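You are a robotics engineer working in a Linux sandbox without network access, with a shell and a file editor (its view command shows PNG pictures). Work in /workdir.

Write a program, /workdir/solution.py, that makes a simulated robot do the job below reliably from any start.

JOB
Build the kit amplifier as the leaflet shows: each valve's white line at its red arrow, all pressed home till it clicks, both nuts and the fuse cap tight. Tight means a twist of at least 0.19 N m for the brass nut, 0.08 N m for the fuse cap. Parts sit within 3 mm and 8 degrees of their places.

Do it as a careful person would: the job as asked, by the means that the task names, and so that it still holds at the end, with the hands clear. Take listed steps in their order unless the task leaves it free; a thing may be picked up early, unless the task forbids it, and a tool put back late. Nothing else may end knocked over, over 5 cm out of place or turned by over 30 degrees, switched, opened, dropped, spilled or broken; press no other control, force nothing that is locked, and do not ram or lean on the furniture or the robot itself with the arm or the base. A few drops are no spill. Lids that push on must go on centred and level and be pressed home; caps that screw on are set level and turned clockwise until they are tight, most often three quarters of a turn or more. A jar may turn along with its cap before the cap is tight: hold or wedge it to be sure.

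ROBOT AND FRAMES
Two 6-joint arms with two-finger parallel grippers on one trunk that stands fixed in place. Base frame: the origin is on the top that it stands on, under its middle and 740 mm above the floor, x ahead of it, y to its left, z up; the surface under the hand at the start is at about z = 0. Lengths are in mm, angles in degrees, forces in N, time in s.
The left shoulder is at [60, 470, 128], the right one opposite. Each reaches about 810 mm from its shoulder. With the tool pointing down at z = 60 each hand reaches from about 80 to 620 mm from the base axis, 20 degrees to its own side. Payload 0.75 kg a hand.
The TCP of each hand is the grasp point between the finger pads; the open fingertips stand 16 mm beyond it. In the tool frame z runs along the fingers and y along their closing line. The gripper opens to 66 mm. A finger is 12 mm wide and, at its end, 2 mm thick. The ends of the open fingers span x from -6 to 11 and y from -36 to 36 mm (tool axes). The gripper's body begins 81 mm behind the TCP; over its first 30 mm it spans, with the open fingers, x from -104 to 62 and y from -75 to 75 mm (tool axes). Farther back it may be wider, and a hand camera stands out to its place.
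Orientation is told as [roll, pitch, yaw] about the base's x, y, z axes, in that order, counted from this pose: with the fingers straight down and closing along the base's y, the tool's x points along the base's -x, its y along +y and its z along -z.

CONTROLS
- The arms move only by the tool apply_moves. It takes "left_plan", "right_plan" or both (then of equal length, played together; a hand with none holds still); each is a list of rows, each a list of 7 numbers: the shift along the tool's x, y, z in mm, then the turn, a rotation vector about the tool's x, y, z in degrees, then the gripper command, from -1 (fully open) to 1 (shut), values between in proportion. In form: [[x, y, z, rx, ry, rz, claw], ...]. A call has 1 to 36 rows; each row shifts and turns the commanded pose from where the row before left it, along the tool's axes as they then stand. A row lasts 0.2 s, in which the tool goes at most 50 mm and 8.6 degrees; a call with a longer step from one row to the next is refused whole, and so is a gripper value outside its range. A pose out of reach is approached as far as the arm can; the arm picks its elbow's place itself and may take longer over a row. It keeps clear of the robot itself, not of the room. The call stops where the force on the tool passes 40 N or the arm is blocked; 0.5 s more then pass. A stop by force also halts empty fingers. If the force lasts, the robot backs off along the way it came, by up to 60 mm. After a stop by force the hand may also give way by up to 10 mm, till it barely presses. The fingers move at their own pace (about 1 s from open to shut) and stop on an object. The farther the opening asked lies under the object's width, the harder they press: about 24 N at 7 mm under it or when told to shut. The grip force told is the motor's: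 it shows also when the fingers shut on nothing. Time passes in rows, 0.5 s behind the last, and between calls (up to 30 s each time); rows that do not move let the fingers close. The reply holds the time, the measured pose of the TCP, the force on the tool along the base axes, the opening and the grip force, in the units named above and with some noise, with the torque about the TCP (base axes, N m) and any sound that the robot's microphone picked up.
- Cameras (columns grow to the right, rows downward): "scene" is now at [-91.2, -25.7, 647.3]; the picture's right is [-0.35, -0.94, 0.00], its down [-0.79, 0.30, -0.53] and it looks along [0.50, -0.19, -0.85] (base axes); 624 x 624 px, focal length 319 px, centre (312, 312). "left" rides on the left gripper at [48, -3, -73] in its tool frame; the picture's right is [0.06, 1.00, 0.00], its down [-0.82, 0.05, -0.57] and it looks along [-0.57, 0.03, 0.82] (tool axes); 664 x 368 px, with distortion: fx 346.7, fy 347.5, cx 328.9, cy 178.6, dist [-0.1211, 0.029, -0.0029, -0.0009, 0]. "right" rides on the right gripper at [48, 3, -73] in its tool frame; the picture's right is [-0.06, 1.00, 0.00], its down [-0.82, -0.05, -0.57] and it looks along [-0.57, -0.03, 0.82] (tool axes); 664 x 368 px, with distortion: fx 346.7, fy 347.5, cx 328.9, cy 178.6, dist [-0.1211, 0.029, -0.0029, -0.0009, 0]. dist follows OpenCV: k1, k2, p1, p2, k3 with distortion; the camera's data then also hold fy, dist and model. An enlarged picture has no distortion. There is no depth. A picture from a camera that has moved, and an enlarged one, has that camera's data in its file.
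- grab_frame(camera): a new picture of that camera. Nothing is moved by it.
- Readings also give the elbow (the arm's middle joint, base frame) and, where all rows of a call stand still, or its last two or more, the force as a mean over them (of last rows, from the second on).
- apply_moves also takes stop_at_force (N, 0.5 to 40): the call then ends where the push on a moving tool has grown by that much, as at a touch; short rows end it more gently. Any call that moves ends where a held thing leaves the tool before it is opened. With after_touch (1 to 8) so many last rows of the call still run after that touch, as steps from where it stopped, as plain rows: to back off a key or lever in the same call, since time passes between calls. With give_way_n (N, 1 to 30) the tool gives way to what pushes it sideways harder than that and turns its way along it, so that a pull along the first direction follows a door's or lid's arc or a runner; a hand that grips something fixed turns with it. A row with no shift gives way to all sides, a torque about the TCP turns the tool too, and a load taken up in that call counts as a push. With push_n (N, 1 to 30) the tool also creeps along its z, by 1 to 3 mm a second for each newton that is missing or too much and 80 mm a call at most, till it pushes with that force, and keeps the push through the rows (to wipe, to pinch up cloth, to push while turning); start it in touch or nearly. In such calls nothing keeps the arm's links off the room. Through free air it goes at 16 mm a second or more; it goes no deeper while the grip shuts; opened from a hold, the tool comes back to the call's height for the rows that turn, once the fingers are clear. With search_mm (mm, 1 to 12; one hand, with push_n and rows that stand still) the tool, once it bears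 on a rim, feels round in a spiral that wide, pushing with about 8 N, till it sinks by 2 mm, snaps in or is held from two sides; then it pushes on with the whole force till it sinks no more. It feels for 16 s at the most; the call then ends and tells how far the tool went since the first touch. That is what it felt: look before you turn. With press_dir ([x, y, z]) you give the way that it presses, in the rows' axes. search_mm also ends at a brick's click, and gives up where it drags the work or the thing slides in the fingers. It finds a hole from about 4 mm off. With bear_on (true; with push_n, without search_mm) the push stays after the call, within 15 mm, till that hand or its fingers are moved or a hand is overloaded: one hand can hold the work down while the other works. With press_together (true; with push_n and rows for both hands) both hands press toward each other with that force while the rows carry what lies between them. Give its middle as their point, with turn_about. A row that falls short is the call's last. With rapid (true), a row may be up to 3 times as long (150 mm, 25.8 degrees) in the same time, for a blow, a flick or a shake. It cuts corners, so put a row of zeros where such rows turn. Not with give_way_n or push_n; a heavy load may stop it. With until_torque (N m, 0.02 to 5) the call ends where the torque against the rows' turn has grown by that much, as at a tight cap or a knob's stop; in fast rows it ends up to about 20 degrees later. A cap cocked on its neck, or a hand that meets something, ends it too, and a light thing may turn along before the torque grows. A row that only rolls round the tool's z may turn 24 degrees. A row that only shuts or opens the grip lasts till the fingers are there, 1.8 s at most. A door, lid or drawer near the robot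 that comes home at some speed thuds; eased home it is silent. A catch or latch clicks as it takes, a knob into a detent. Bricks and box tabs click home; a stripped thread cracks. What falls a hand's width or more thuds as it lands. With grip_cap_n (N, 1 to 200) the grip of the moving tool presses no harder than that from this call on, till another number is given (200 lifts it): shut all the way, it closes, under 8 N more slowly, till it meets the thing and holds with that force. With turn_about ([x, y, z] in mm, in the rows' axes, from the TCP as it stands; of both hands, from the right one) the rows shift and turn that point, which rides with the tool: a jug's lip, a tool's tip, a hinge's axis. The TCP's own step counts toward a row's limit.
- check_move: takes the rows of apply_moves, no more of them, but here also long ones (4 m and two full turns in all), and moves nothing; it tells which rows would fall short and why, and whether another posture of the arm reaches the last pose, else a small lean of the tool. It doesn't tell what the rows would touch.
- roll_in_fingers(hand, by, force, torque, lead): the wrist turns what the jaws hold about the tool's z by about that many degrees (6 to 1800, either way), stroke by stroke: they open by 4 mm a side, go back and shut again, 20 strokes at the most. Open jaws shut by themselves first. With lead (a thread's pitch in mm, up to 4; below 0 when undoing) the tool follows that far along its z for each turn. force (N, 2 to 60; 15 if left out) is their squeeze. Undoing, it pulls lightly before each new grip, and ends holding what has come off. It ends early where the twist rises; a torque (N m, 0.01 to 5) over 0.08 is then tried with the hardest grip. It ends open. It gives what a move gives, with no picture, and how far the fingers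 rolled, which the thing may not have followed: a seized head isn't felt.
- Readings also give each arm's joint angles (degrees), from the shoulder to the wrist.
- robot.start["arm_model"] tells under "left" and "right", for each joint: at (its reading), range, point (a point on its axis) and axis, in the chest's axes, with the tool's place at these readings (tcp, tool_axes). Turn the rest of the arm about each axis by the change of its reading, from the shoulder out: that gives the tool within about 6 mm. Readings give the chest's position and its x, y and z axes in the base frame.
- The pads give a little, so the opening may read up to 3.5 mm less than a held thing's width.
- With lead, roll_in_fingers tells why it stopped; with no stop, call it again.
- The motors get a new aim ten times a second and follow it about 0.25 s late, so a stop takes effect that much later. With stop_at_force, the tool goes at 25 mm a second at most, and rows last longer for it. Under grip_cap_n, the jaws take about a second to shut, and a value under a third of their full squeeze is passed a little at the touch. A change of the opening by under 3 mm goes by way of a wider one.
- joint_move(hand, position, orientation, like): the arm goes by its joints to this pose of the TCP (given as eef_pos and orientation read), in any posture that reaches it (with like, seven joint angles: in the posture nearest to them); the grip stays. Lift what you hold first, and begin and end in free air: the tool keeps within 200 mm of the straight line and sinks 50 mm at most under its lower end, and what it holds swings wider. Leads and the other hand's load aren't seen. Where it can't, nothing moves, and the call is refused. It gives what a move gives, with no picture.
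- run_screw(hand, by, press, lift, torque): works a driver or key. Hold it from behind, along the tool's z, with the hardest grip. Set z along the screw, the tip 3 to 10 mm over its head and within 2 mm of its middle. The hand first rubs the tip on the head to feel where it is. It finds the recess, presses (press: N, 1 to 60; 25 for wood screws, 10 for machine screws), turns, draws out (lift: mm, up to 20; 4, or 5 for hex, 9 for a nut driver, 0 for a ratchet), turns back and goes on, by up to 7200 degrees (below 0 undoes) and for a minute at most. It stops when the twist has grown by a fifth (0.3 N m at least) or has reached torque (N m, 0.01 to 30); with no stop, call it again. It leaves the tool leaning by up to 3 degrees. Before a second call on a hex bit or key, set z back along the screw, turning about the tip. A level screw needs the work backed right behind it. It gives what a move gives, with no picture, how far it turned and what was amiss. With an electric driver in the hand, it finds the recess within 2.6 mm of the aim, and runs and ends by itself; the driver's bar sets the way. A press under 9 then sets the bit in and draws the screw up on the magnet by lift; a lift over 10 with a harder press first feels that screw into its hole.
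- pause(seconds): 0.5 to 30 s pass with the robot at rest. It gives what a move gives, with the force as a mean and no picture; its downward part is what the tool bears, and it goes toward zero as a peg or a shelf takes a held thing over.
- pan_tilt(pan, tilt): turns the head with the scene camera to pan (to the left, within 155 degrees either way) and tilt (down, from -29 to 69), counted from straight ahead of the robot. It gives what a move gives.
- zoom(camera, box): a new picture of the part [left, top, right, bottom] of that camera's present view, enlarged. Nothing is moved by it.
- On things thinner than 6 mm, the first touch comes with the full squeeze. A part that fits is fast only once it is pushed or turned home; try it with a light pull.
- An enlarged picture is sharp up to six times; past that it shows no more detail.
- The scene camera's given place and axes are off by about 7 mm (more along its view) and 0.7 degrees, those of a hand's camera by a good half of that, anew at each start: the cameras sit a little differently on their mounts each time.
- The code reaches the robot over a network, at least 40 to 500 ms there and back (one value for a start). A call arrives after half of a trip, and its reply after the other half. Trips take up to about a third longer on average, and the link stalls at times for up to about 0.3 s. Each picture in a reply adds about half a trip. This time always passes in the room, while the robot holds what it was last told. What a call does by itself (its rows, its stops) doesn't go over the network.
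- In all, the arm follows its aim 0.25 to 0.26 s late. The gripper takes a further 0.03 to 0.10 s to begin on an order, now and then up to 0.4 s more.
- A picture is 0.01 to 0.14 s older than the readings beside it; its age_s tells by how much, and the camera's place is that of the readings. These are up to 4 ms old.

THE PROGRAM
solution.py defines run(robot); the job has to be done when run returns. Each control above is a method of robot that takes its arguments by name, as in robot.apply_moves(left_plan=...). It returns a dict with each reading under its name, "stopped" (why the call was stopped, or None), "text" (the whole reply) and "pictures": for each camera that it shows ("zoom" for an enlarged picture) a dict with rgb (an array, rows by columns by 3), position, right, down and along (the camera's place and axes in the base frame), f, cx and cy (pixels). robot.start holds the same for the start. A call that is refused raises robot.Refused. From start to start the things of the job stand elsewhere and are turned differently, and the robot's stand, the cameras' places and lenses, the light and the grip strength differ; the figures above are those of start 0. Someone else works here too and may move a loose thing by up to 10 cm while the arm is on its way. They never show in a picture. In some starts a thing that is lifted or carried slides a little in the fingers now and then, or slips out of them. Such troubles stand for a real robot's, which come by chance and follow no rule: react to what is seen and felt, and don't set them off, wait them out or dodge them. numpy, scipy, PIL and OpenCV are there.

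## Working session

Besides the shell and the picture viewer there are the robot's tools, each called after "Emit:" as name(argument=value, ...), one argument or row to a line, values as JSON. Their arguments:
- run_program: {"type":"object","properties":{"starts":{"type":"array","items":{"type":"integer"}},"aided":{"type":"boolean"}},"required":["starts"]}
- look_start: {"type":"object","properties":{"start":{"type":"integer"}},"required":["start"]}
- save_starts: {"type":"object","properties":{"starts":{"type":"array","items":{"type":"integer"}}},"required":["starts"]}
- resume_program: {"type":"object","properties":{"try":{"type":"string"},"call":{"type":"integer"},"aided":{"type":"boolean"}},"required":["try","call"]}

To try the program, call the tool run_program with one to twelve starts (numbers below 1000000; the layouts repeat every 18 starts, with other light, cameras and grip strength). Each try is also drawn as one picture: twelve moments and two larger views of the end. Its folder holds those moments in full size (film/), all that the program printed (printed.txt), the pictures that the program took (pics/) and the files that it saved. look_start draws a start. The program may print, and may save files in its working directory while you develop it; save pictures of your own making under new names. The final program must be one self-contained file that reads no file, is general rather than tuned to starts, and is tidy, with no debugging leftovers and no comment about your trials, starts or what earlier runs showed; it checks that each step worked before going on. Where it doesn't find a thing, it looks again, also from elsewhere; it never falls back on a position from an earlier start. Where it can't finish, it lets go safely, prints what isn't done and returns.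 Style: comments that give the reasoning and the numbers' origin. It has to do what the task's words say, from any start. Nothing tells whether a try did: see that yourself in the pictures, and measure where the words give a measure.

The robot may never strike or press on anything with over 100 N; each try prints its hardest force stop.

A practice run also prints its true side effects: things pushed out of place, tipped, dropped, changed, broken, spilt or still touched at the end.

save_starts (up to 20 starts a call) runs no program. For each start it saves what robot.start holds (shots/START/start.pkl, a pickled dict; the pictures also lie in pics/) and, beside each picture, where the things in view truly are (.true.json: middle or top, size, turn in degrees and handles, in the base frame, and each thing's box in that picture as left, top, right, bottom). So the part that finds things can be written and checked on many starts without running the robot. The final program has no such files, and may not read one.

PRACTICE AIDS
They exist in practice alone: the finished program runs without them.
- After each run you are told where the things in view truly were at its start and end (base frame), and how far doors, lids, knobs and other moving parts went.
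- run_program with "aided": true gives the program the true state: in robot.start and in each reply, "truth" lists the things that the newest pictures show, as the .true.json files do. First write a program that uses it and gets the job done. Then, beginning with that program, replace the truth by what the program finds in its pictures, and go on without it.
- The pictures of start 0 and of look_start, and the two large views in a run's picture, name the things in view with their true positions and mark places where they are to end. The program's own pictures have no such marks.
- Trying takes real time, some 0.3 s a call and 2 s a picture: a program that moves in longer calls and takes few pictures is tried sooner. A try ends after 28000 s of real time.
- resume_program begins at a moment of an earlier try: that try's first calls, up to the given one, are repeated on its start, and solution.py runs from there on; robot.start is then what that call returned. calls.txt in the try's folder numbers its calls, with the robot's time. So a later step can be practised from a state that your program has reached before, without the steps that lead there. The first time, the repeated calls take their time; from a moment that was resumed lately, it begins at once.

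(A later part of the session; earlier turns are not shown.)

```bash
cd /workdir && wc -l src/* && cat tmp/ed.py && cat dev/only.py
```

```text
   139 src/10_geometry.py
   232 src/20_edges.py
    87 src/30_chassis.py
   138 src/35_parts.py
    58 src/37_furniture.py
   364 src/38_finding.py
   419 src/40_arm.py
    83 src/50_room.py
   338 src/60_bench.py
   301 src/70_plan.py
   450 src/75_handling.py
   169 src/80_job.py
  2778 total
def sub(p,a,b):
    s=open(p).read(); assert s.count(a)==1,(p,a,s.count(a)); open(p,'w').write(s.replace(a,b))
def span(p,a,b,new):
    s=open(p).read(); i=s.index(a); j=s.index(b,i) if b else len(s); open(p,'w').write(s[:i]+new+s[j:])
G,ED,CH,P,FU,FI,A,R,B,PL,H,J=['/workdir/src/%s.py'%n for n in '10_geometry 20_edges 30_chassis 35_parts 37_furniture 38_finding 40_arm 50_room 60_bench 70_plan 75_handling 80_job'.split()]
ONLY={}
DROP={135:25,142:-25}
_mount=Handler.mount
def dropping(h,place):
    if START in DROP and place.kind is FUSE:
        tilt=DROP.pop(START); b,a=h.bench,h.arm
        spot=Planner(b,FUSE).likely_spots(40,a.pose[:3,3],(a,inverse(a.hold)[None,None]))[0][0]
        yaw=heading(spot[:3,3]-a.shoulder)
        b.travel(a,pointing_down(spot[:3,3]+42*EZ,yaw+40*(START%3-1),tilt)); a.jaws(24); log('DROPPED at',spot[:3,3]); raise Trouble('dropped on purpose')
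    return _mount(h,place)
Handler.mount=dropping
```

```bash
cd /workdir && cat src/60_bench.py
```

```text
# ---------------------------------------------------------------------------------------------
# The bench: what is known to be where, and how to find out
# ---------------------------------------------------------------------------------------------

# The table within reach of the arms: x from, x to, y from, y to.
TABLE = (-60, 640, -680, 500)
AZIMUTHS = np.arange(0, 360, 10)
SPINS = np.array([turn(2, azimuth) for azimuth in AZIMUTHS])


def pointing_down(at, yaw=0.0, pitch=0.0):
    return shift(*at) @ turn(2, yaw) @ turn(1, pitch) @ TOOL_DOWN


def robot_solids():
    """The flange of the head's pole, and each arm's plate, base and the box behind it."""
    solids = [Solid(np.eye(4), 35, 52)]
    for y in (-470, 470):
        solids += [Solid(shift(60, y), 12, 99), Solid(shift(60, y), 100, 72),
                   Solid(shift(-70, y), 65, half=(65, 60))]
    return solids


class Bench:
    """The robot and its map of the table."""

    def __init__(self, robot):
        self.robot, self.calibration = robot, Calibration()
        self.arms = [Arm(robot, name, self.calibration) for name in ("left", "right")]
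        self.loose, self.mounted, self.lookalikes = [], [], []
        self.racks, self.leaflets = [], []
        # For each kind of part that a hand has lost, where that happened.
        self.lost = {}
        # Till the wall on the right is seen, it is taken to stand close by the arm's base.
        self.wall = -600.0
        # After troubles, plans get chance costs of up to this much, so that they are not repeated.
        self.whim, self.chance = 0.0, np.random.default_rng(0)
        self.overview = self.mosaic = self.clutter = None

    @property
    def chassis(self):
        return self.calibration.chassis()

    def supports(self):
        return ([shape.solid(pose) for shape, pose in self.racks]
                + [LEAFLET.solid(pose) for pose in self.leaflets]
                + [Solid(self.chassis, PLATE + 1, half=(162, 97))] + robot_solids())

    def level(self, point):
        """The height of what a part there lies on: the chassis or the table."""
        return PLATE * (abs(put(inverse(self.chassis), point)[:2]) < (150, 95)).all()

    def parts(self, but=None):
        for part in self.mounted:
            part.pose = self.chassis @ part.seat
        return [part for part in self.loose + self.mounted + self.lookalikes if part is not but]

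    def solids(self, but=None):
        """All that hides things."""
        return (self.supports() + [Solid(self.chassis @ shift(*FUSE_HOLDER), 68, 6.5)]
                + [part.solid for part in self.parts(but)])

    def obstacles(self, but=None):
        """All that a hand must keep off. The robot itself gives its pole a wide berth."""
        fittings = ([(at, PLATE + height, radius) for at, radius, height, _, _ in SOCKETS]
                    + [(at, 108, 3) for at in STUDS] + [(at, 63.5, 3) for at in SHAFTS] + [(LAMP, 61, 4.6)])
        return (self.solids(but) + [Solid(self.chassis @ shift(*at), *size) for at, *size in fittings]
                + [Solid(np.eye(4), 700, 26), Solid(np.eye(4), 40, 60),
                   Solid(shift(300, self.wall - 50), 900, half=(700, 50))])

    # Looking

    def look(self, camera, points=None, margin=12):
        """A picture with the hands masked; enlarged about some points, if those are given."""
        if points is None:
            view = self.view(self.robot.grab_frame(camera=camera)["pictures"][camera], camera)
        else:
            whole = self.overview
            if camera != "scene":
                whole = View(self.robot.start["pictures"][camera], camera)
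                whole.joints = self.calibration.arms[camera].q
            whole.pose = self.calibration.camera(whole)
            pixels, scale = whole.project(points), whole.scale(points.mean(0))
            half = np.maximum(np.ptp(pixels, axis=0) / 2 + margin * scale, 32 * scale)
            half = whole.size * np.clip((half / whole.size).max(), 1 / 12, 1 / 2)
            middle = np.clip((pixels.min(0) + pixels.max(0)) / 2, half, whole.size - half)
            view = self.view(self.zoom(camera, *middle - half, *middle + half), camera)
        return view

    def glance(self, arm):
        """A hand's picture to seek parts in. The fingers' edges may lie 10 pixels off their mask."""
        view = self.look(arm.name)
        view.covered = cv2.dilate(view.covered, np.ones((25, 25)))
        return view

    def zoom(self, camera, *box):
        return self.robot.zoom(camera=camera, box=[*map(float, box)])["pictures"]["zoom"]

    def view(self, picture, camera):
        view = View(picture, camera)
        for arm in self.arms:
            if camera == arm.name:
                view.joints = arm.joints_at(view.stated @ inverse(arm.mount))
            if camera in ("scene", arm.name):
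                for piece in hand_pieces(arm.width)[:None if camera == "scene" else 4]:
                    view.cover(put(arm.pose, corners(piece)))
        view.pose = self.calibration.camera(view)
        return view

    def fit_chassis(self, view, wide=False, learn=True, hiding=()):
        """Fits the chassis to a view; if that holds, the calibration learns from it."""
        def outline(view, pose):
            rows = chassis_outline(put(inverse(pose), view.eye))
            return unhidden(np.column_stack([put(pose, rows[:, :3]), rows]), view.eye, hiding)[:, 3:]

        hiding = [*hiding, *(part.solid for part in self.parts() if part in self.mounted)]
        slopes, noise, expected = self.calibration.apparent(view)
        if not learn:
            expected = expected + np.diag([1.5, 1.5, 0.5, 0.1, 0.1, 0.3]) ** 2
        starts = [self.chassis]
        if wide:
            # Before calibration a hand's camera is off by up to 10 degrees and 30 mm. So poses are
            # drawn from what is expected, and each is swung about the camera to where it fits best.
            edges, drawn = EdgeMap(view, 2, 1.0), []
            rows = outline(view, self.chassis)[::2]
            for x in [np.zeros(6), *self.chance.multivariate_normal(np.zeros(6), 1.5 * expected, 150)]:
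                pose = self.chassis @ twist(x)
                for reach in (110, 4):
                    score, offset = edges.best(moved(pose, rows), reach)
                    swing = np.r_[0, 0, 0, np.degrees(offset[::-1] / view.focal * (-1, 1)), 0]
                    pose = view.pose @ twist(swing) @ inverse(view.pose) @ pose
                drawn.append((score, pose))
            starts += [pose for _, pose in sorted(drawn, key=lambda entry: -entry[0])[:7]]
        reaches = (8, 6, 5, 4, 3, 2, 2)[0 if wide else 1:]
        fit = max((Fit([view], outline, self.chassis, expected, reaches, start) for start in starts),
                  key=lambda fit: fit.hits)
        # True fits have 70 to 90 % of their samples on edges, false ones under 50 %.
        fit.sound = fit.support > 0.6 and fit.hits > 25
        if learn and fit.sound:
            self.calibration.learn(view, fit, slopes, noise)
        return fit

    def find_chassis(self):
        self.overview = self.look("scene")
        for rough in [self.chassis] * bool(self.racks) + chassis_candidates(self.overview):
            self.calibration.free_chassis(rough)
            plate = put(rough, rectangle(-150, 150, -95, 95, PLATE, 30)[:, :3])
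            if self.fit_chassis(self.look("scene", plate, 25), wide=True).sound:
                return
        raise Trouble("the chassis is not to be seen")

    def calibrate(self):
        """Each hand looks at the chassis from five sides, high above all that stands about; from
        more if some of those show it poorly."""
        for arm in self.arms:
            higher = lifted(arm.pose, max(230 - arm.pose[2, 3], 0))
            stops = [q for q in map(arm.solve, (higher, self.home(arm))) if q is not None]
            arm.sync()
            arm.follow(arm.sweep(*stops))
        self.robot.pan_tilt(pan=0, tilt=60)
        self.find_chassis()
        sides = [(0, 0, 220, 90), (60, 0, 190, 70), (0, -25, 190, 110), (-60, 0, 190, 70), (0, 15, 200, 70),
                 (30, -12, 240, 110), (-30, -12, 240, 110), (0, 0, 260, 120), (0, -12, 180, 80)]
        for arm in self.arms:
            middle, good = self.chassis[:3, 3], 0
            for tried, (aside, pitch, height, back) in enumerate(sides):
                yaw = heading(middle - arm.shoulder) + aside
                way = (middle - put(turn(2, yaw), back * EX) - arm.shoulder) * (1, 1, 0)
                at = arm.shoulder * (1, 1, 0) + unit(way) * min(length(way), 470) + height * EZ
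                q = arm.solve(pointing_down(at, yaw, pitch))
                if q is not None and (tried < 5 or good < 4):
                    arm.sync()
                    arm.follow(arm.sweep(q))
                    good += self.fit_chassis(self.look(arm.name), wide=good < 3).sound
            arm.follow(arm.sweep(arm.reach(self.home(arm))))
            if good < 3:
                raise Trouble(f"the {arm.name} hand's camera does not make out the chassis")

    def survey(self):
        """Maps the table from eight enlarged pictures of the scene camera, joined into one."""
        for arm in self.arms:
            self.park(arm)
        self.find_chassis()
        side = int(0.48 * self.overview.focal[0])
        tiles = [[self.zoom("scene", x, y, x + side, y + side) for x in 312 + side * np.arange(-2, 2)]
                 for y in (322 - side, 322)]
        joined = np.vstack([np.hstack([tile["rgb"] for tile in row]) for row in tiles])
        self.mosaic = self.view({**tiles[0][0], "rgb": joined}, "scene")
        self.overview.pose = self.mosaic.pose
        if not self.racks:
            self.map_furniture()
        self.map_parts()

    def map_furniture(self):
        self.wall = min(self.wall, table_end(self.overview) + 4)
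        for _ in range(2):
            pose = find_furniture([self.overview, self.mosaic], LEAFLET, range(-24, 25, 2),
                                  (380, 710, -500, 930), self.supports()[:-7])
            self.leaflets += [pose] * (pose is not None)
        for rack in RACKS:
            pose = find_furniture([self.mosaic], rack, range(-6, 7, 2), TABLE, self.supports()[:-7])
            self.racks += [(rack, pose)] * (pose is not None)

    def map_parts(self):
        """Forgets the parts that are no longer where they were, and finds all that are missing."""
        def gone(part):
            hiding = in_the_way(self.solids(part), view, part.kind, part.pose)
            shown = unhidden(put(part.pose, part.kind.points), view.eye, hiding)
            return (view.shows(view.project(shown)).sum() > 0.5 * len(part.kind.points)
                    and recognised(view, part.kind, part.pose, STANDING, hiding, 2).score < 0.35)

        view = self.mosaic
        for parts in (self.lookalikes, self.loose):
            for part in [*filter(gone, parts)]:
                parts.remove(part)
                if parts is self.loose:
                    self.lost[part.kind] = part.centre
        self.adopt([view], self.missing(), TABLE)
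        plate = Solid(self.chassis, PLATE, half=(150, 95))
        self.adopt([view], {kind: 1 for kind in self.missing() if kind in self.lost},
                   np.c_[plate.low, plate.high][:2].ravel(), PLATE)
        # Edges that no known thing explains may be those of something low, like another kit's parts.
        plain = view.without(self.solids())
        plain.covered = cv2.dilate(plain.covered, np.ones((9, 9)))
        edges = np.clip((view.slopes - 3) / 6, 0, 1) * (plain.covered == 0)
        self.clutter = cv2.GaussianBlur(edges.astype(np.float32), (0, 0), 3 * view.scale(300 * EX))

    def missing(self):
        have = [part.kind for part in self.loose + self.mounted]
        return {kind: kind.count - have.count(kind) for kind in KINDS if have.count(kind) < kind.count}

    def adopt(self, views, wanted, zone, level=0.0):
        found = find_parts(views, wanted, zone, self.supports(), self.racks, self.parts(), level)
        self.loose += found
        self.wall = min([self.wall] + [part.centre[1] - 75 for part in found])
        return found

    def cluttered(self, points):
        """How much unexplained detail the scene camera saw at some points, from 0 to 1."""
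        return self.mosaic.sample(self.mosaic.project(points), self.clutter)[..., 0]

    def in_sight(self, view, points):
        """Which points a view shows."""
        shown = view.shows(view.project(points))
        for solid in self.solids():
            shown &= ~solid.hides(points, view.eye)
        return shown

    def search(self, kind):
        """Looks for a part with the hands' cameras: first where the scene camera can't see, and
        near where it was lost. Failing that, what was turned down before gets another look."""
        x, y = np.meshgrid(np.arange(*TABLE[:2], 20), np.arange(*TABLE[2:], 20))
        spots = np.stack([x.ravel(), y.ravel(), 0.0 * x.ravel() + 14], 1)
        if kind in self.lost:
            spots[Solid(self.chassis, PLATE, half=(150, 95)).gap(spots) < 0, 2] += PLATE
        far = np.min([length(spots - arm.shoulder) for arm in self.arms], 0)
        free = np.min([solid.gap(spots) for solid in self.supports()], 0) > 12
        costs = (3 * length(spots - self.lost[kind]) if kind in self.lost else far)
        order = np.argsort(costs + 600 * self.in_sight(self.mosaic, spots))
        spots = spots[order][(free & (far < 660))[order]]
        while len(spots):
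            level = spots[:, 2] == spots[0, 2]
            near = level & (length(spots - spots[0]) < 70)
            middle = spots[near].mean(0)
            view = self.look_from_above(middle)
            if view is not None:
                zone = np.repeat(middle[:2], 2) + (-130, 130, -130, 130)
                if self.adopt([view], {kind: 1}, zone, middle[2] - 14):
                    return
                near = level & (length(spots - middle) < 110) & self.in_sight(view, spots)
            near[0] = True
            spots = spots[~near]
        doubted = [part for part in self.lookalikes if part.kind is kind]
        if not doubted:
            raise Trouble(f"no {kind.name} is to be found")
        self.lookalikes.remove(doubted[0])
        self.loose.append(doubted[0])

    def look_from_above(self, point):
        """A hand's picture of a point from 230 mm away; None if no hand has a clear view."""
        arm = min(self.arms, key=lambda arm: length(arm.shoulder - point))
        # The camera looks between the fingers at this point of the tool frame.
        aim = put(arm.mount, 230 * unit(np.array([0, -0.2, 1])))
        tilts = np.array([turn(1, tilt) for tilt in (0, 20, -20, 40)])
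        tools = (shift(*point) @ SPINS[::3, None, None] @ tilts[:, None] @ SPINS[::3] @ TOOL_DOWN
                 @ shift(*-aim)).reshape(-1, 4, 4)
        eyes = (tools @ arm.mount)[:, :3, 3]
        costs = self.strain(arm, tools) + 8 * (1 - unit(eyes - point)[:, 2])
        hand = np.vstack([BODY_POINTS, finger_points(OPENING)])
        for k in np.argsort(costs)[:min(np.isfinite(costs).sum(), 100)]:
            if (len(unhidden(point[None], eyes[k], self.supports()))
                    and clearances(self.obstacles(), tools[k:k + 1], hand) > 15):
                self.take_turn(arm)
                arm.set_opening(OPENING)
                with contextlib.suppress(Trouble):
                    self.travel(arm, tools[k])
                    return self.glance(arm)
        return None

    # Moving about

    def strain(self, arm, tools):
        """What a posture costs: nothing with all joints well within their ranges, infinity beyond.

        The elbow has the widest margin, since the joints jitter when the arm is nearly straight.
        """
        q = joints(arm.shoulder, tools) - self.calibration.offsets(arm.name, np.zeros(6))
        low, high = q - JOINT_LOW, JOINT_HIGH - q
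        cramped = np.maximum(1 - np.minimum(low / (20, 20, 45, 30, 20, 20), high / 15), 0)
        cost = cramped ** 2 @ (4, 4, 7, 4, 4, 2) + (q[..., 3] / 60) ** 2
        possible = (np.minimum(low, high) > 3).all(-1) & (arm.elbow_y(q) > self.wall + 6)
        return np.where(possible, cost, np.inf)

    @staticmethod
    def home(arm):
        """Where a hand waits: out of the other's way and of the scene camera's view of the table."""
        return pointing_down((300, arm.shoulder[1], 280))

    def park(self, arm):
        if length(arm.pose[:3, 3] - self.home(arm)[:3, 3]) > 60:
            self.travel(arm, self.home(arm))

    def take_turn(self, arm):
        for other in self.arms:
            if other is not arm:
                self.park(other)

    def travel(self, arm, goal):
        """Takes a hand, and what it holds, through free air to a pose."""
        width = arm.width if arm.load else max(arm.width, (1 - arm.claw) * OPENING / 2)
        points = [BODY_POINTS, finger_points(width)]
        if arm.load:
            points.append(put(arm.hold, arm.load.kind.points))
        arm.sync()
        stops = route(arm, goal, self.obstacles(arm.load), np.vstack(points), self.wall)
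        arm.follow(arm.sweep(*stops))
```

```bash
cd /workdir && cat src/75_handling.py
```

```text
# ---------------------------------------------------------------------------------------------
# Taking, showing, plugging in and screwing down
# ---------------------------------------------------------------------------------------------

# The samples of an enlarged picture share the shape's own errors, so a spread has to be ten
# times tighter to keep its weight against them.
ENLARGED = 0.1
LATCHED = CAPACITOR, RECTIFIER, SMALL_VALVE, SHIELD, POWER_VALVE, JEWEL, KNOB
# Where a hole is tried for, along the tool's x and y. It takes a part from about 1.4 mm off, and
# a part's foot is least well known along x, the way it can swing between the pads.
ASIDES = (0, 0), (1.6, 0), (-1.6, 0), (0, 1.5), (0, -1.5), (3.6, 0), (-3.6, 0)
# The degrees that a part turns till it bears, its thread's pitch, and what counts as tight in N m.
THREADS = {NUT: (2160, 1.0, 0.19), FUSE_CAP: (720, 1.5, 0.08)}


class Handler:
    """What one arm does with parts."""

    def __init__(self, bench, arm):
        self.bench, self.arm = bench, arm

    @property
    def held(self):
        return self.arm.pose @ self.arm.hold

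    def tool_for(self, pose):
        return pose @ inverse(self.arm.hold)

    def close_look(self, part, pose, spread, reach, camera=None):
        """An enlarged picture of a part that should be within reach mm of a pose, and its fit."""
        view = self.bench.look(camera or self.arm.name, put(pose, part.kind.points), reach + 4)
        return view, recognised(view, part.kind, pose, spread, self.bench.solids(part), reach)

    @staticmethod
    def follow_pointer(view, seen):
        """Turns a knob's pose to its pointer; returns whether that showed."""
        degrees = pointer_turn(view, seen.pose) if seen.kind is KNOB else None
        if degrees is not None:
            seen.pose = seen.pose @ turn(2, degrees)
        return degrees is not None

    # Taking

    def locate(self, part):
        """Looks at a loose part from close by; returns whether it lies much as was thought."""
        bench, kind = self.bench, part.kind
        spread = (6, 6, 0.5, 0.2, 0.2, 0.1) if part.upright else (4, 4, 4, 4, 4, 0.1)
        view, seen = self.close_look(part, part.pose, ENLARGED * np.array(spread), 12)
        if not part.upright:
            seen.pose = rested(kind, seen.pose, view.eye, bench.supports())
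        if not part.upright and seen.score < 0.52:
            # From afar a fallen part may have been taken for lying otherwise.
            whole, zone = bench.glance(self.arm), np.repeat(part.centre[:2], 2) + (-50, 50, -50, 50)
            score = sighting([whole], kind, seen.pose, FALLEN, bench.solids(part)).score
            for other in find_parts([whole], {kind: 1}, zone, bench.supports(), bench.racks,
                                    bench.parts(part), bench.level(part.centre)):
                seen = other if other.score > score + 0.05 or seen.score < 0.36 else seen
        if seen.score < (0.5 if kind in (FUSE_CAP, KNOB, NUT, JEWEL) and part.upright else 0.36):
            bench.loose.remove(part)
            zone = np.repeat(part.centre[:2], 2) + (-120, 120, -120, 120)
            if not bench.adopt([bench.glance(self.arm)], {kind: 1}, zone):
                # If something of it showed, it gets one more look, from another side.
                (bench.lookalikes if part.doubted or seen.score < 0.2 else bench.loose).append(part)
                part.doubted = True
            raise Trouble(f"the {kind.name} is not where it was seen")
        part.marked |= self.follow_pointer(view, seen)
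        change = untwist(inverse(part.pose) @ seen.pose)
        part.pose = seen.pose
        return length(change[:3]) < 7 and length(change[3:]) < 10

    def pick(self, part, grasp, opening):
        """Takes a part up. Returns False, hands empty, if its grasp has to be chosen anew."""
        bench, arm, kind = self.bench, self.arm, part.kind
        bench.take_turn(arm)
        arm.set_opening(opening)
        bench.travel(arm, backed(part.pose @ grasp, standoff(kind, grasp)))
        if not self.locate(part):
            return False
        tool = part.pose @ grasp
        if not arm.permits(tool, lift_off(arm, tool)):
            arm.barred.append(tool)
            return False
        arm.line(backed(tool, standoff(kind, grasp) - 7), 8)
        arm.settle(backed(tool, standoff(kind, grasp) - 7), 1.3)
        arm.line(tool, 6)
        arm.settle(tool, 1.0)
        if kind is FUSE and not part.upright:
            # The fingertips have to reach under its middle, 3 mm over the table: they touch that.
            arm.nudge_down(2)
        arm.jaws(0)
        # The pads centre the part between them; along and across them it stays where it was.
        miss = untwist(inverse(tool) @ arm.pose)
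        arm.load, arm.hold = part, shift(-miss[0], 0, -miss[2]) @ inverse(grasp)
        self.feel_hold()
        pops = list(arm.pops)
        arm.line(lift_off(arm, arm.pose), 6)
        # A part that is taken out of a socket pops, as it should.
        arm.pops = pops
        self.feel_hold()
        part.strained = not part.upright
        if part.strained:
            self.check_hold()
        return True

    def holds(self):
        """The pads give by up to 3.5 mm; a part that is caught askew reads wider."""
        arm = self.arm
        return -5 < arm.width - girth(arm.load.kind, inverse(arm.hold)) < 6 and arm.width > 2

    def feel_hold(self):
        if not self.holds():
            raise Trouble(f"the fingers do not hold the {self.arm.load.kind.name}")

    def hold_spread(self, loose):
        """The covariance of a held part's pose. Between the soft pads it can slide along x and z
        and tip about x and y."""
        about = inverse(self.arm.hold) @ shift(z=8)
        _, slopes = derivative(lambda x: untwist(about @ twist(x) @ inverse(about)), np.zeros(6))
        spread = ENLARGED * (np.array([2, 0.8, 1.5, 3, 4, 0.3]) + np.repeat([loose, 0], 3))
        return slopes @ np.diag(spread ** 2) @ slopes.T

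    def check_hold(self):
        """Sees how the part lies in the fingers. It may have slid; if it was held level or pressed
        on, it may also have swung far about the pads. Things behind it can look alike, so the
        farther off a fit lies, the better it has to be. The fingers hide the fuse."""
        self.feel_hold()
        arm, part, spread = self.arm, self.arm.load, self.hold_spread(0)
        if part.kind is FUSE:
            return
        view, shifted = self.close_look(part, self.held, spread, 7)
        solids, pads = self.bench.solids(part), arm.pose @ shift(z=10)
        unmoved = sighting([view], part.kind, self.held, spread, solids)
        seen, _ = max([(unmoved, 0), (shifted, 0.03 * length(shifted.centre - unmoved.centre)),
                       *regripped(view, part.kind, self.held, pads, spread, solids)],
                      key=lambda fit: fit[0].score - fit[1])
        if seen.score < 0.44 and part.strained:
            view = self.bench.look(arm.name)
            swung = max((recognised(view, part.kind, pads @ turn(1, swing) @ inverse(pads) @ self.held,
                                    spread, solids, 5) for swing in range(-78, 79, 12)),
                        key=lambda part: part.score)
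            seen = swung if swung.score > max(seen.score + 0.08, 0.45) else seen
        if seen.score > 0.35:
            part.marked |= self.follow_pointer(view, seen)
            arm.hold = inverse(arm.pose) @ seen.pose

    def find_line(self):
        """Turns a valve before the scene camera till two views agree on its white line.

        A gleam on the base looks like the line, but doesn't turn with the valve. One that is held
        at a steep slant can't be turned round, and is looked at after its next grasp.
        """
        bench, arm, part = self.bench, self.arm, self.arm.load
        if angle(arm.hold[:3, 2], -EZ) > 50:
            return
        poses = shift(260, np.sign(arm.shoulder[1]) * 230, 190) @ SPINS
        facings = np.array([heading(put(inverse(pose), bench.overview.eye)) for pose in poses])
        costs = bench.strain(arm, self.tool_for(poses))
        costs += abs(joints(arm.shoulder, self.tool_for(poses))[:, 5] - arm.q[5]) / 100
        contrasts, guess, part.marked = np.zeros((0, 360)), 270 if part.marked else None, False
        trusted = False
        while np.isfinite(costs).any() and angle(arm.hold[:3, 2], -EZ) < 65:
            if guess is None:
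                unseen = np.isnan(contrasts).all(0)
                wanted = -(unseen & (abs(wrap(DEGREES - facings[:, None])) < 45)).sum(1) / 10
            else:
                wanted = (wrap(facings - guess) / 15) ** 2
            k = np.nanargmin(costs + wanted)
            costs[abs(wrap(facings - facings[k])) < 25] = np.inf
            bench.travel(arm, self.tool_for(poses[k]))
            if not trusted:
                self.check_hold()
            self.feel_hold()
            view, seen = self.close_look(part, self.held, self.hold_spread(2), 8, "scene")
            trusted = seen.score > 0.33 and length((seen.pose - self.held)[:3, 3]) < 5
            if seen.score > 0.25:
                contrasts = np.vstack([contrasts, line_contrast(view, part.kind, seen.pose)])
                guess, confirmed = agreed_line(contrasts)
                if confirmed:
                    arm.hold, part.marked = arm.hold @ turn(2, guess + 90), True
                    return

    # Putting down

    def lower(self, pose, height, step):
        self.arm.line(self.tool_for(lifted(pose, height)), step, touching=True)

    def dip(self, pose, below, within=0.5):
        """Lets the held part's foot down through a pose, from 4 mm above; returns its height."""
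        return self.arm.dip(self.tool_for(pose), self.arm.hold[:3, 3], 4, below, within)

    def let_go(self, opening):
        """Opens before anything else moves: the latches give way to a light pull."""
        arm = self.arm
        distance = standoff(arm.load.kind, inverse(arm.hold))
        arm.jaws(opening)
        arm.load = None
        arm.line(backed(arm.pose, distance), 9)

    def set_down(self, pose):
        bench, arm, part = self.bench, self.arm, self.arm.load
        bench.travel(arm, self.tool_for(lifted(pose, 15)))
        self.check_hold()
        opening = Planner(bench, part.kind).table(arm, pose, inverse(arm.hold)[None, None], 15, part)[1]
        # The arm is soft: aiming 3 mm too low rests the part with a few newtons.
        self.dip(pose, 3, 2)
        self.feel_hold()
        part.pose = shift(*(self.held - pose)[:2, 3]) @ pose
        part.laid_out |= not part.upright
        self.let_go(max(opening[0, 0], arm.width + 8))

    # Mounting

    def sight_chassis(self):
        """The chassis as this hand sees it from where it is. The fingers and the parts hide much
        of it, so a poorer fit will do as long as it agrees with what is known."""
        bench, arm = self.bench, self.arm
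        view = bench.look(arm.name)
        hiding = [arm.load.kind.solid(self.held)] if arm.load else []
        for wide in (False, True):
            fit = bench.fit_chassis(view, wide, learn=False, hiding=hiding)
            off = length(untwist(inverse(bench.chassis) @ fit.pose)[:3])
            if fit.sound and off < 12 or fit.support > 0.28 and fit.hits > 14 and off < 3:
                return fit.pose
            if fit.count < 50:
                return bench.chassis
        raise Trouble("the chassis is not where it was seen")

    def wring(self, seat):
        """Works a tight plug home with small turns to and fro, which take over its friction. A
        leaning hand gives way sideways under the push and cants the plug, so each round aims
        against what the last one showed of that."""
        arm, lead, first = self.arm, np.zeros(2), len(self.arm.sounds)
        for _ in range(7):
            before = (self.held - seat)[:3, 3]
            if before[2] < -3 or "snap" in arm.sounds[first:] or not arm.synced:
                return
            lead = np.clip(lead - 0.7 * before[:2] * (length(before[:2]) > 2), -6, 6)
            goal = shift(*lead, before[2] - 1.5 * arm.give) @ seat
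            arm.follow([arm.reach(self.tool_for(goal @ turn(2, degrees)))
                        for degrees in (6, 12, 6, 0, -6, -12, -6, 0)], touching=True)
            after = (self.held - seat)[:3, 3]
            if before[2] - after[2] < 0.7 and (length(after[:2]) < 2.5 or after[2] > 7):
                return

    def insert(self, seat, place, may_search):
        """Lowers the held part over each rim and presses it home; returns whether it got there.

        A part that catches on a rim is tried all round the aim, with a light touch each time. The
        robot's own search comes last, as it can make a tall part swing in the fingers.
        """
        def height():
            return (self.held - seat)[2, 3]

        def heard(sound):
            return sound in arm.sounds[first:]

        def feel_in():
            reply = arm.press(8, 2, search_mm=5)
            return "two sides" in (reply["stopped"] or "") and length((self.held - seat)[:2, 3]) < 4

        def past(rim):
            return height() < rim - 2.5 or heard("snap")

        def coax(level):
            """Pushes on lightly, for as long as the part follows, till its foot is below a level."""
            for _ in range(6):
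                before = height()
                if before < level or heard("snap") or not arm.synced:
                    return
                arm.nudge_down(min(before - level, 2.5) + 2)
                if before - height() < 0.7:
                    return

        arm, kind, first = self.arm, place.kind, len(self.arm.sounds)
        arm.load.strained = True
        for rim in place.rims:
            for aside in ASIDES if arm.synced else ():
                aim = shift(*aside[0] * arm.pose[:2, 0] + aside[1] * arm.pose[:2, 1]) @ seat
                self.dip(lifted(aim, rim), min(4.5, arm.give))
                if kind is CAPACITOR and not heard("snap"):
                    self.wring(aim)
                else:
                    coax(rim - 2.5)
                if past(rim) or not arm.synced:
                    seat = aim
                    break
                if height() > rim + 2:
                    # It bears on the rim sooner than it should, so it hangs lower in the fingers.
                    arm.hold = inverse(arm.pose) @ lifted(self.held, rim - height())
                arm.undip(3)
            else:
                if arm.synced and may_search:
                    self.dip(lifted(seat, rim), min(3, arm.give))
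            if not past(rim) and not (may_search and (feel_in() or past(rim))):
                return False
        if kind is SHIELD and arm.synced and not heard("snap"):
            self.lower(seat, 1.5, 2)
        if kind is SHIELD and heard("pop") and height() < 6:
            # It has rocked its valve loose, which has to click again before the shield does.
            return True
        if arm.synced and not heard("snap"):
            self.lower(seat, -2.5, 2 if rim < 20 else 4)
        for _ in range(4):
            before = height()
            if heard("snap"):
                break
            arm.press(11 if kind in LATCHED else 6)
            if before - height() < 2:
                break
        if kind not in LATCHED:
            # A part that has slid in the fingers is home at another height: then its hole tells.
            return -2.5 < height() < 2.5 or feel_in() and height() < 8
        if not heard("snap"):
            feel_in()
        if not heard("snap"):
            arm.press(16)
        arm.load.clicked = heard("snap")
        return arm.load.clicked

    def mount(self, place):
        """Puts the held part in its place. Returns False, still holding it, if it has swung in the
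        fingers, so that its way has to be chosen anew."""
        bench, arm, part, kind = self.bench, self.arm, self.arm.load, place.kind
        grasps = (SPINS @ inverse(arm.hold))[None]
        costs, openings = Planner(bench, kind).at_place(arm, place, grasps, part)
        k = 0 if kind in KEYED else costs.argmin()
        clear, planned = place.rims[0] + 10, arm.hold
        bench.travel(arm, self.tool_for(lifted(bench.chassis @ place.seat @ SPINS[k], clear)))
        for attempt in range(3):
            self.check_hold()
            if angle(arm.hold[:3, 2], planned[:3, 2]) > 14:
                return False
            seat = self.sight_chassis() @ place.seat @ SPINS[k]
            if self.insert(seat, place, attempt > (kind is FUSE)):
                break
            self.lower(seat, clear, 5)
            arm.sync()
            if not self.holds():
                # It may have stayed behind because it was on its thread after all.
                break
        else:
            raise Trouble(f"the {kind.name} does not go home")
        self.let_go(max(openings[0, k], girth(kind, inverse(arm.hold)) + 5))
        self.confirm(part, place)
        return True

    def confirm(self, part, place):
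        """Counts a part that was let go as mounted if it is seen to stand at its place."""
        bench = self.bench
        part.pose = bench.chassis @ place.seat
        bench.fit_chassis(bench.look(self.arm.name), hiding=[part.solid])
        spread = ENLARGED * np.array([1.5, 1.5, 1.5, 4, 4, 0.1])
        view, seen = self.close_look(part, bench.chassis @ place.seat, spread, 4)
        if part.kind is FUSE and view.sample(view.project(put(seen.pose, 32 * EZ)), view.rgb).mean() < 30:
            # The empty holder's hole has the outline of the fuse's end, but that reads 50 and more.
            seen.score = 0.0
        if (part.kind in (CAPACITOR, *BASES) and seen.score > 0.45 and not part.reseated
                and length((seen.centre - put(bench.chassis @ place.seat, part.kind.middle))[:2]) > 1.9):
            # A latch also takes a tall part that leans, with its middle near the 3 mm allowed.
            part.pose, part.reseated = seen.pose, True
            raise Trouble(f"the {part.kind.name} stands askew")
        bench.loose.remove(part)
        if seen.score < 0.3 and not part.clicked:
            bench.lost[part.kind] = part.centre
            raise Trouble(f"the {part.kind.name} is not at its place")
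        part.place, part.seat = place, place.seat
        bench.mounted.append(part)

    def press_home(self, part, grasp):
        """Presses on a mounted part with the fingertips: on a shield's rim, else on its middle.
        Returns how far above its seat it then is."""
        bench, arm, pops = self.bench, self.arm, list(self.arm.pops)
        bench.take_turn(arm)
        bench.travel(arm, lifted(bench.chassis @ part.seat @ grasp, 18))
        tool = self.sight_chassis() @ part.seat @ grasp
        arm.set_opening(24.5 if part.kind is SHIELD else 0)
        # The least drag at the top can lever a part out of its latch: hence the shoulder alone.
        # If it pops all the same, the next push takes it in again.
        for depth in (6, 6, 8, 8, 11):
            first = len(arm.sounds)
            arm.sync()
            height = arm.dip(tool, 16 * EZ, 13, depth)
            arm.undip(16)
            sounds = [sound for sound in arm.sounds[first:] if sound in ("snap", "pop")]
            part.clicked = sounds[-1] == "snap" if sounds else part.clicked
            if part.clicked:
                arm.pops = pops
                break
        return height

    def tighten(self, part, grasp, span, opening):
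        """Screws a part down, stroke by stroke. Returns False if it isn't there to be gripped.

        The torque reads to 0.02 N m, so the aim is three times that above what counts as tight.
        """
        def tool(degrees, distance=0.0):
            return backed(pose @ turn(2, -degrees) @ grasp, distance)

        bench, arm, pose = self.bench, self.arm, self.bench.chassis @ part.seat
        (needed, pitch, tight), clear = THREADS[part.kind], standoff(part.kind, grasp)
        first, best, limit = 0.0, 0.0, max(part.turned, needed) + 360
        bench.take_turn(arm)
        arm.set_opening(opening)
        bench.travel(arm, tool(0, clear))
        # The wrist's own friction shows in its torque: that is felt in free air first.
        friction = np.mean([*map(arm.wind, arm.leading([arm.reach(tool(d, clear)) for d in range(3, 18, 3)]))])
        while True:
            # The chassis may have slid under the last stroke, and the hand may face away from it.
            seen = self.close_look(part, pose, ENLARGED * np.array([2, 2, 0.5, 0.2, 0.2, 0.1]), 5)[1]
            if seen.score > 0.4:
                pose = shift(*(seen.pose - pose)[:2, 3]) @ pose
            arm.line(tool(first), 8)
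            arm.settle(tool(first), 0.7)
            arm.jaws(0)
            if abs(arm.width - girth(part.kind, grasp)) > 5:
                return False
            gone, most = self.stroke(part, grasp, span - first, friction + tight + 0.06)
            part.turned, best = part.turned + gone, max(best, most - friction)
            part.seat = lifted(part.place.seat, -pitch * min(part.turned, needed) / 360)
            pose = lifted(pose, (bench.chassis @ part.seat - pose)[2, 3])
            arm.jaws(opening)
            arm.line(backed(arm.pose, clear), 9)
            if best > tight + 0.06 or part.turned > limit:
                break
            # The nut has eight flats: the next grip meets it just as this one did.
            last, first = first + gone, (first + gone) % 45 * (span > 80)
            arm.follow([arm.reach(tool(d, clear)) for d in np.linspace(last, first, int(gone / 22.5) + 3)])
        bench.calibration.loosen_chassis()
        if best < tight + 0.02:
            raise Trouble(f"the {part.kind.name} does not get tight")
        return True

    def stroke(self, part, grasp, span, torque):
        """Turns a gripped part clockwise, pressing lightly, till the wrist bears a torque; returns
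        the degrees gone and the most that it bore.

        On a part that is tight the pads slip and roll off it, dragging the chassis along. So the
        torque is read after each step, and the steps are short where it may be about to rise.
        """
        arm, near = self.arm, THREADS[part.kind][0] - 200 - part.turned
        about = lifted(arm.pose @ inverse(grasp), -1.5)
        degrees = [d for d in np.arange(7.5, span + 1, 7.5) if d % 45 == 0 or d > min(near, span - 7.5)]
        commands, most = arm.leading([arm.reach(about @ turn(2, -d) @ grasp) for d in degrees]), 0.0
        for gone, command in zip(degrees, commands):
            most = max(most, arm.wind(command))
            if most > torque or length((arm.pose @ inverse(grasp) - about)[:2, 3]) > 3.5:
                break
        return gone, most
```

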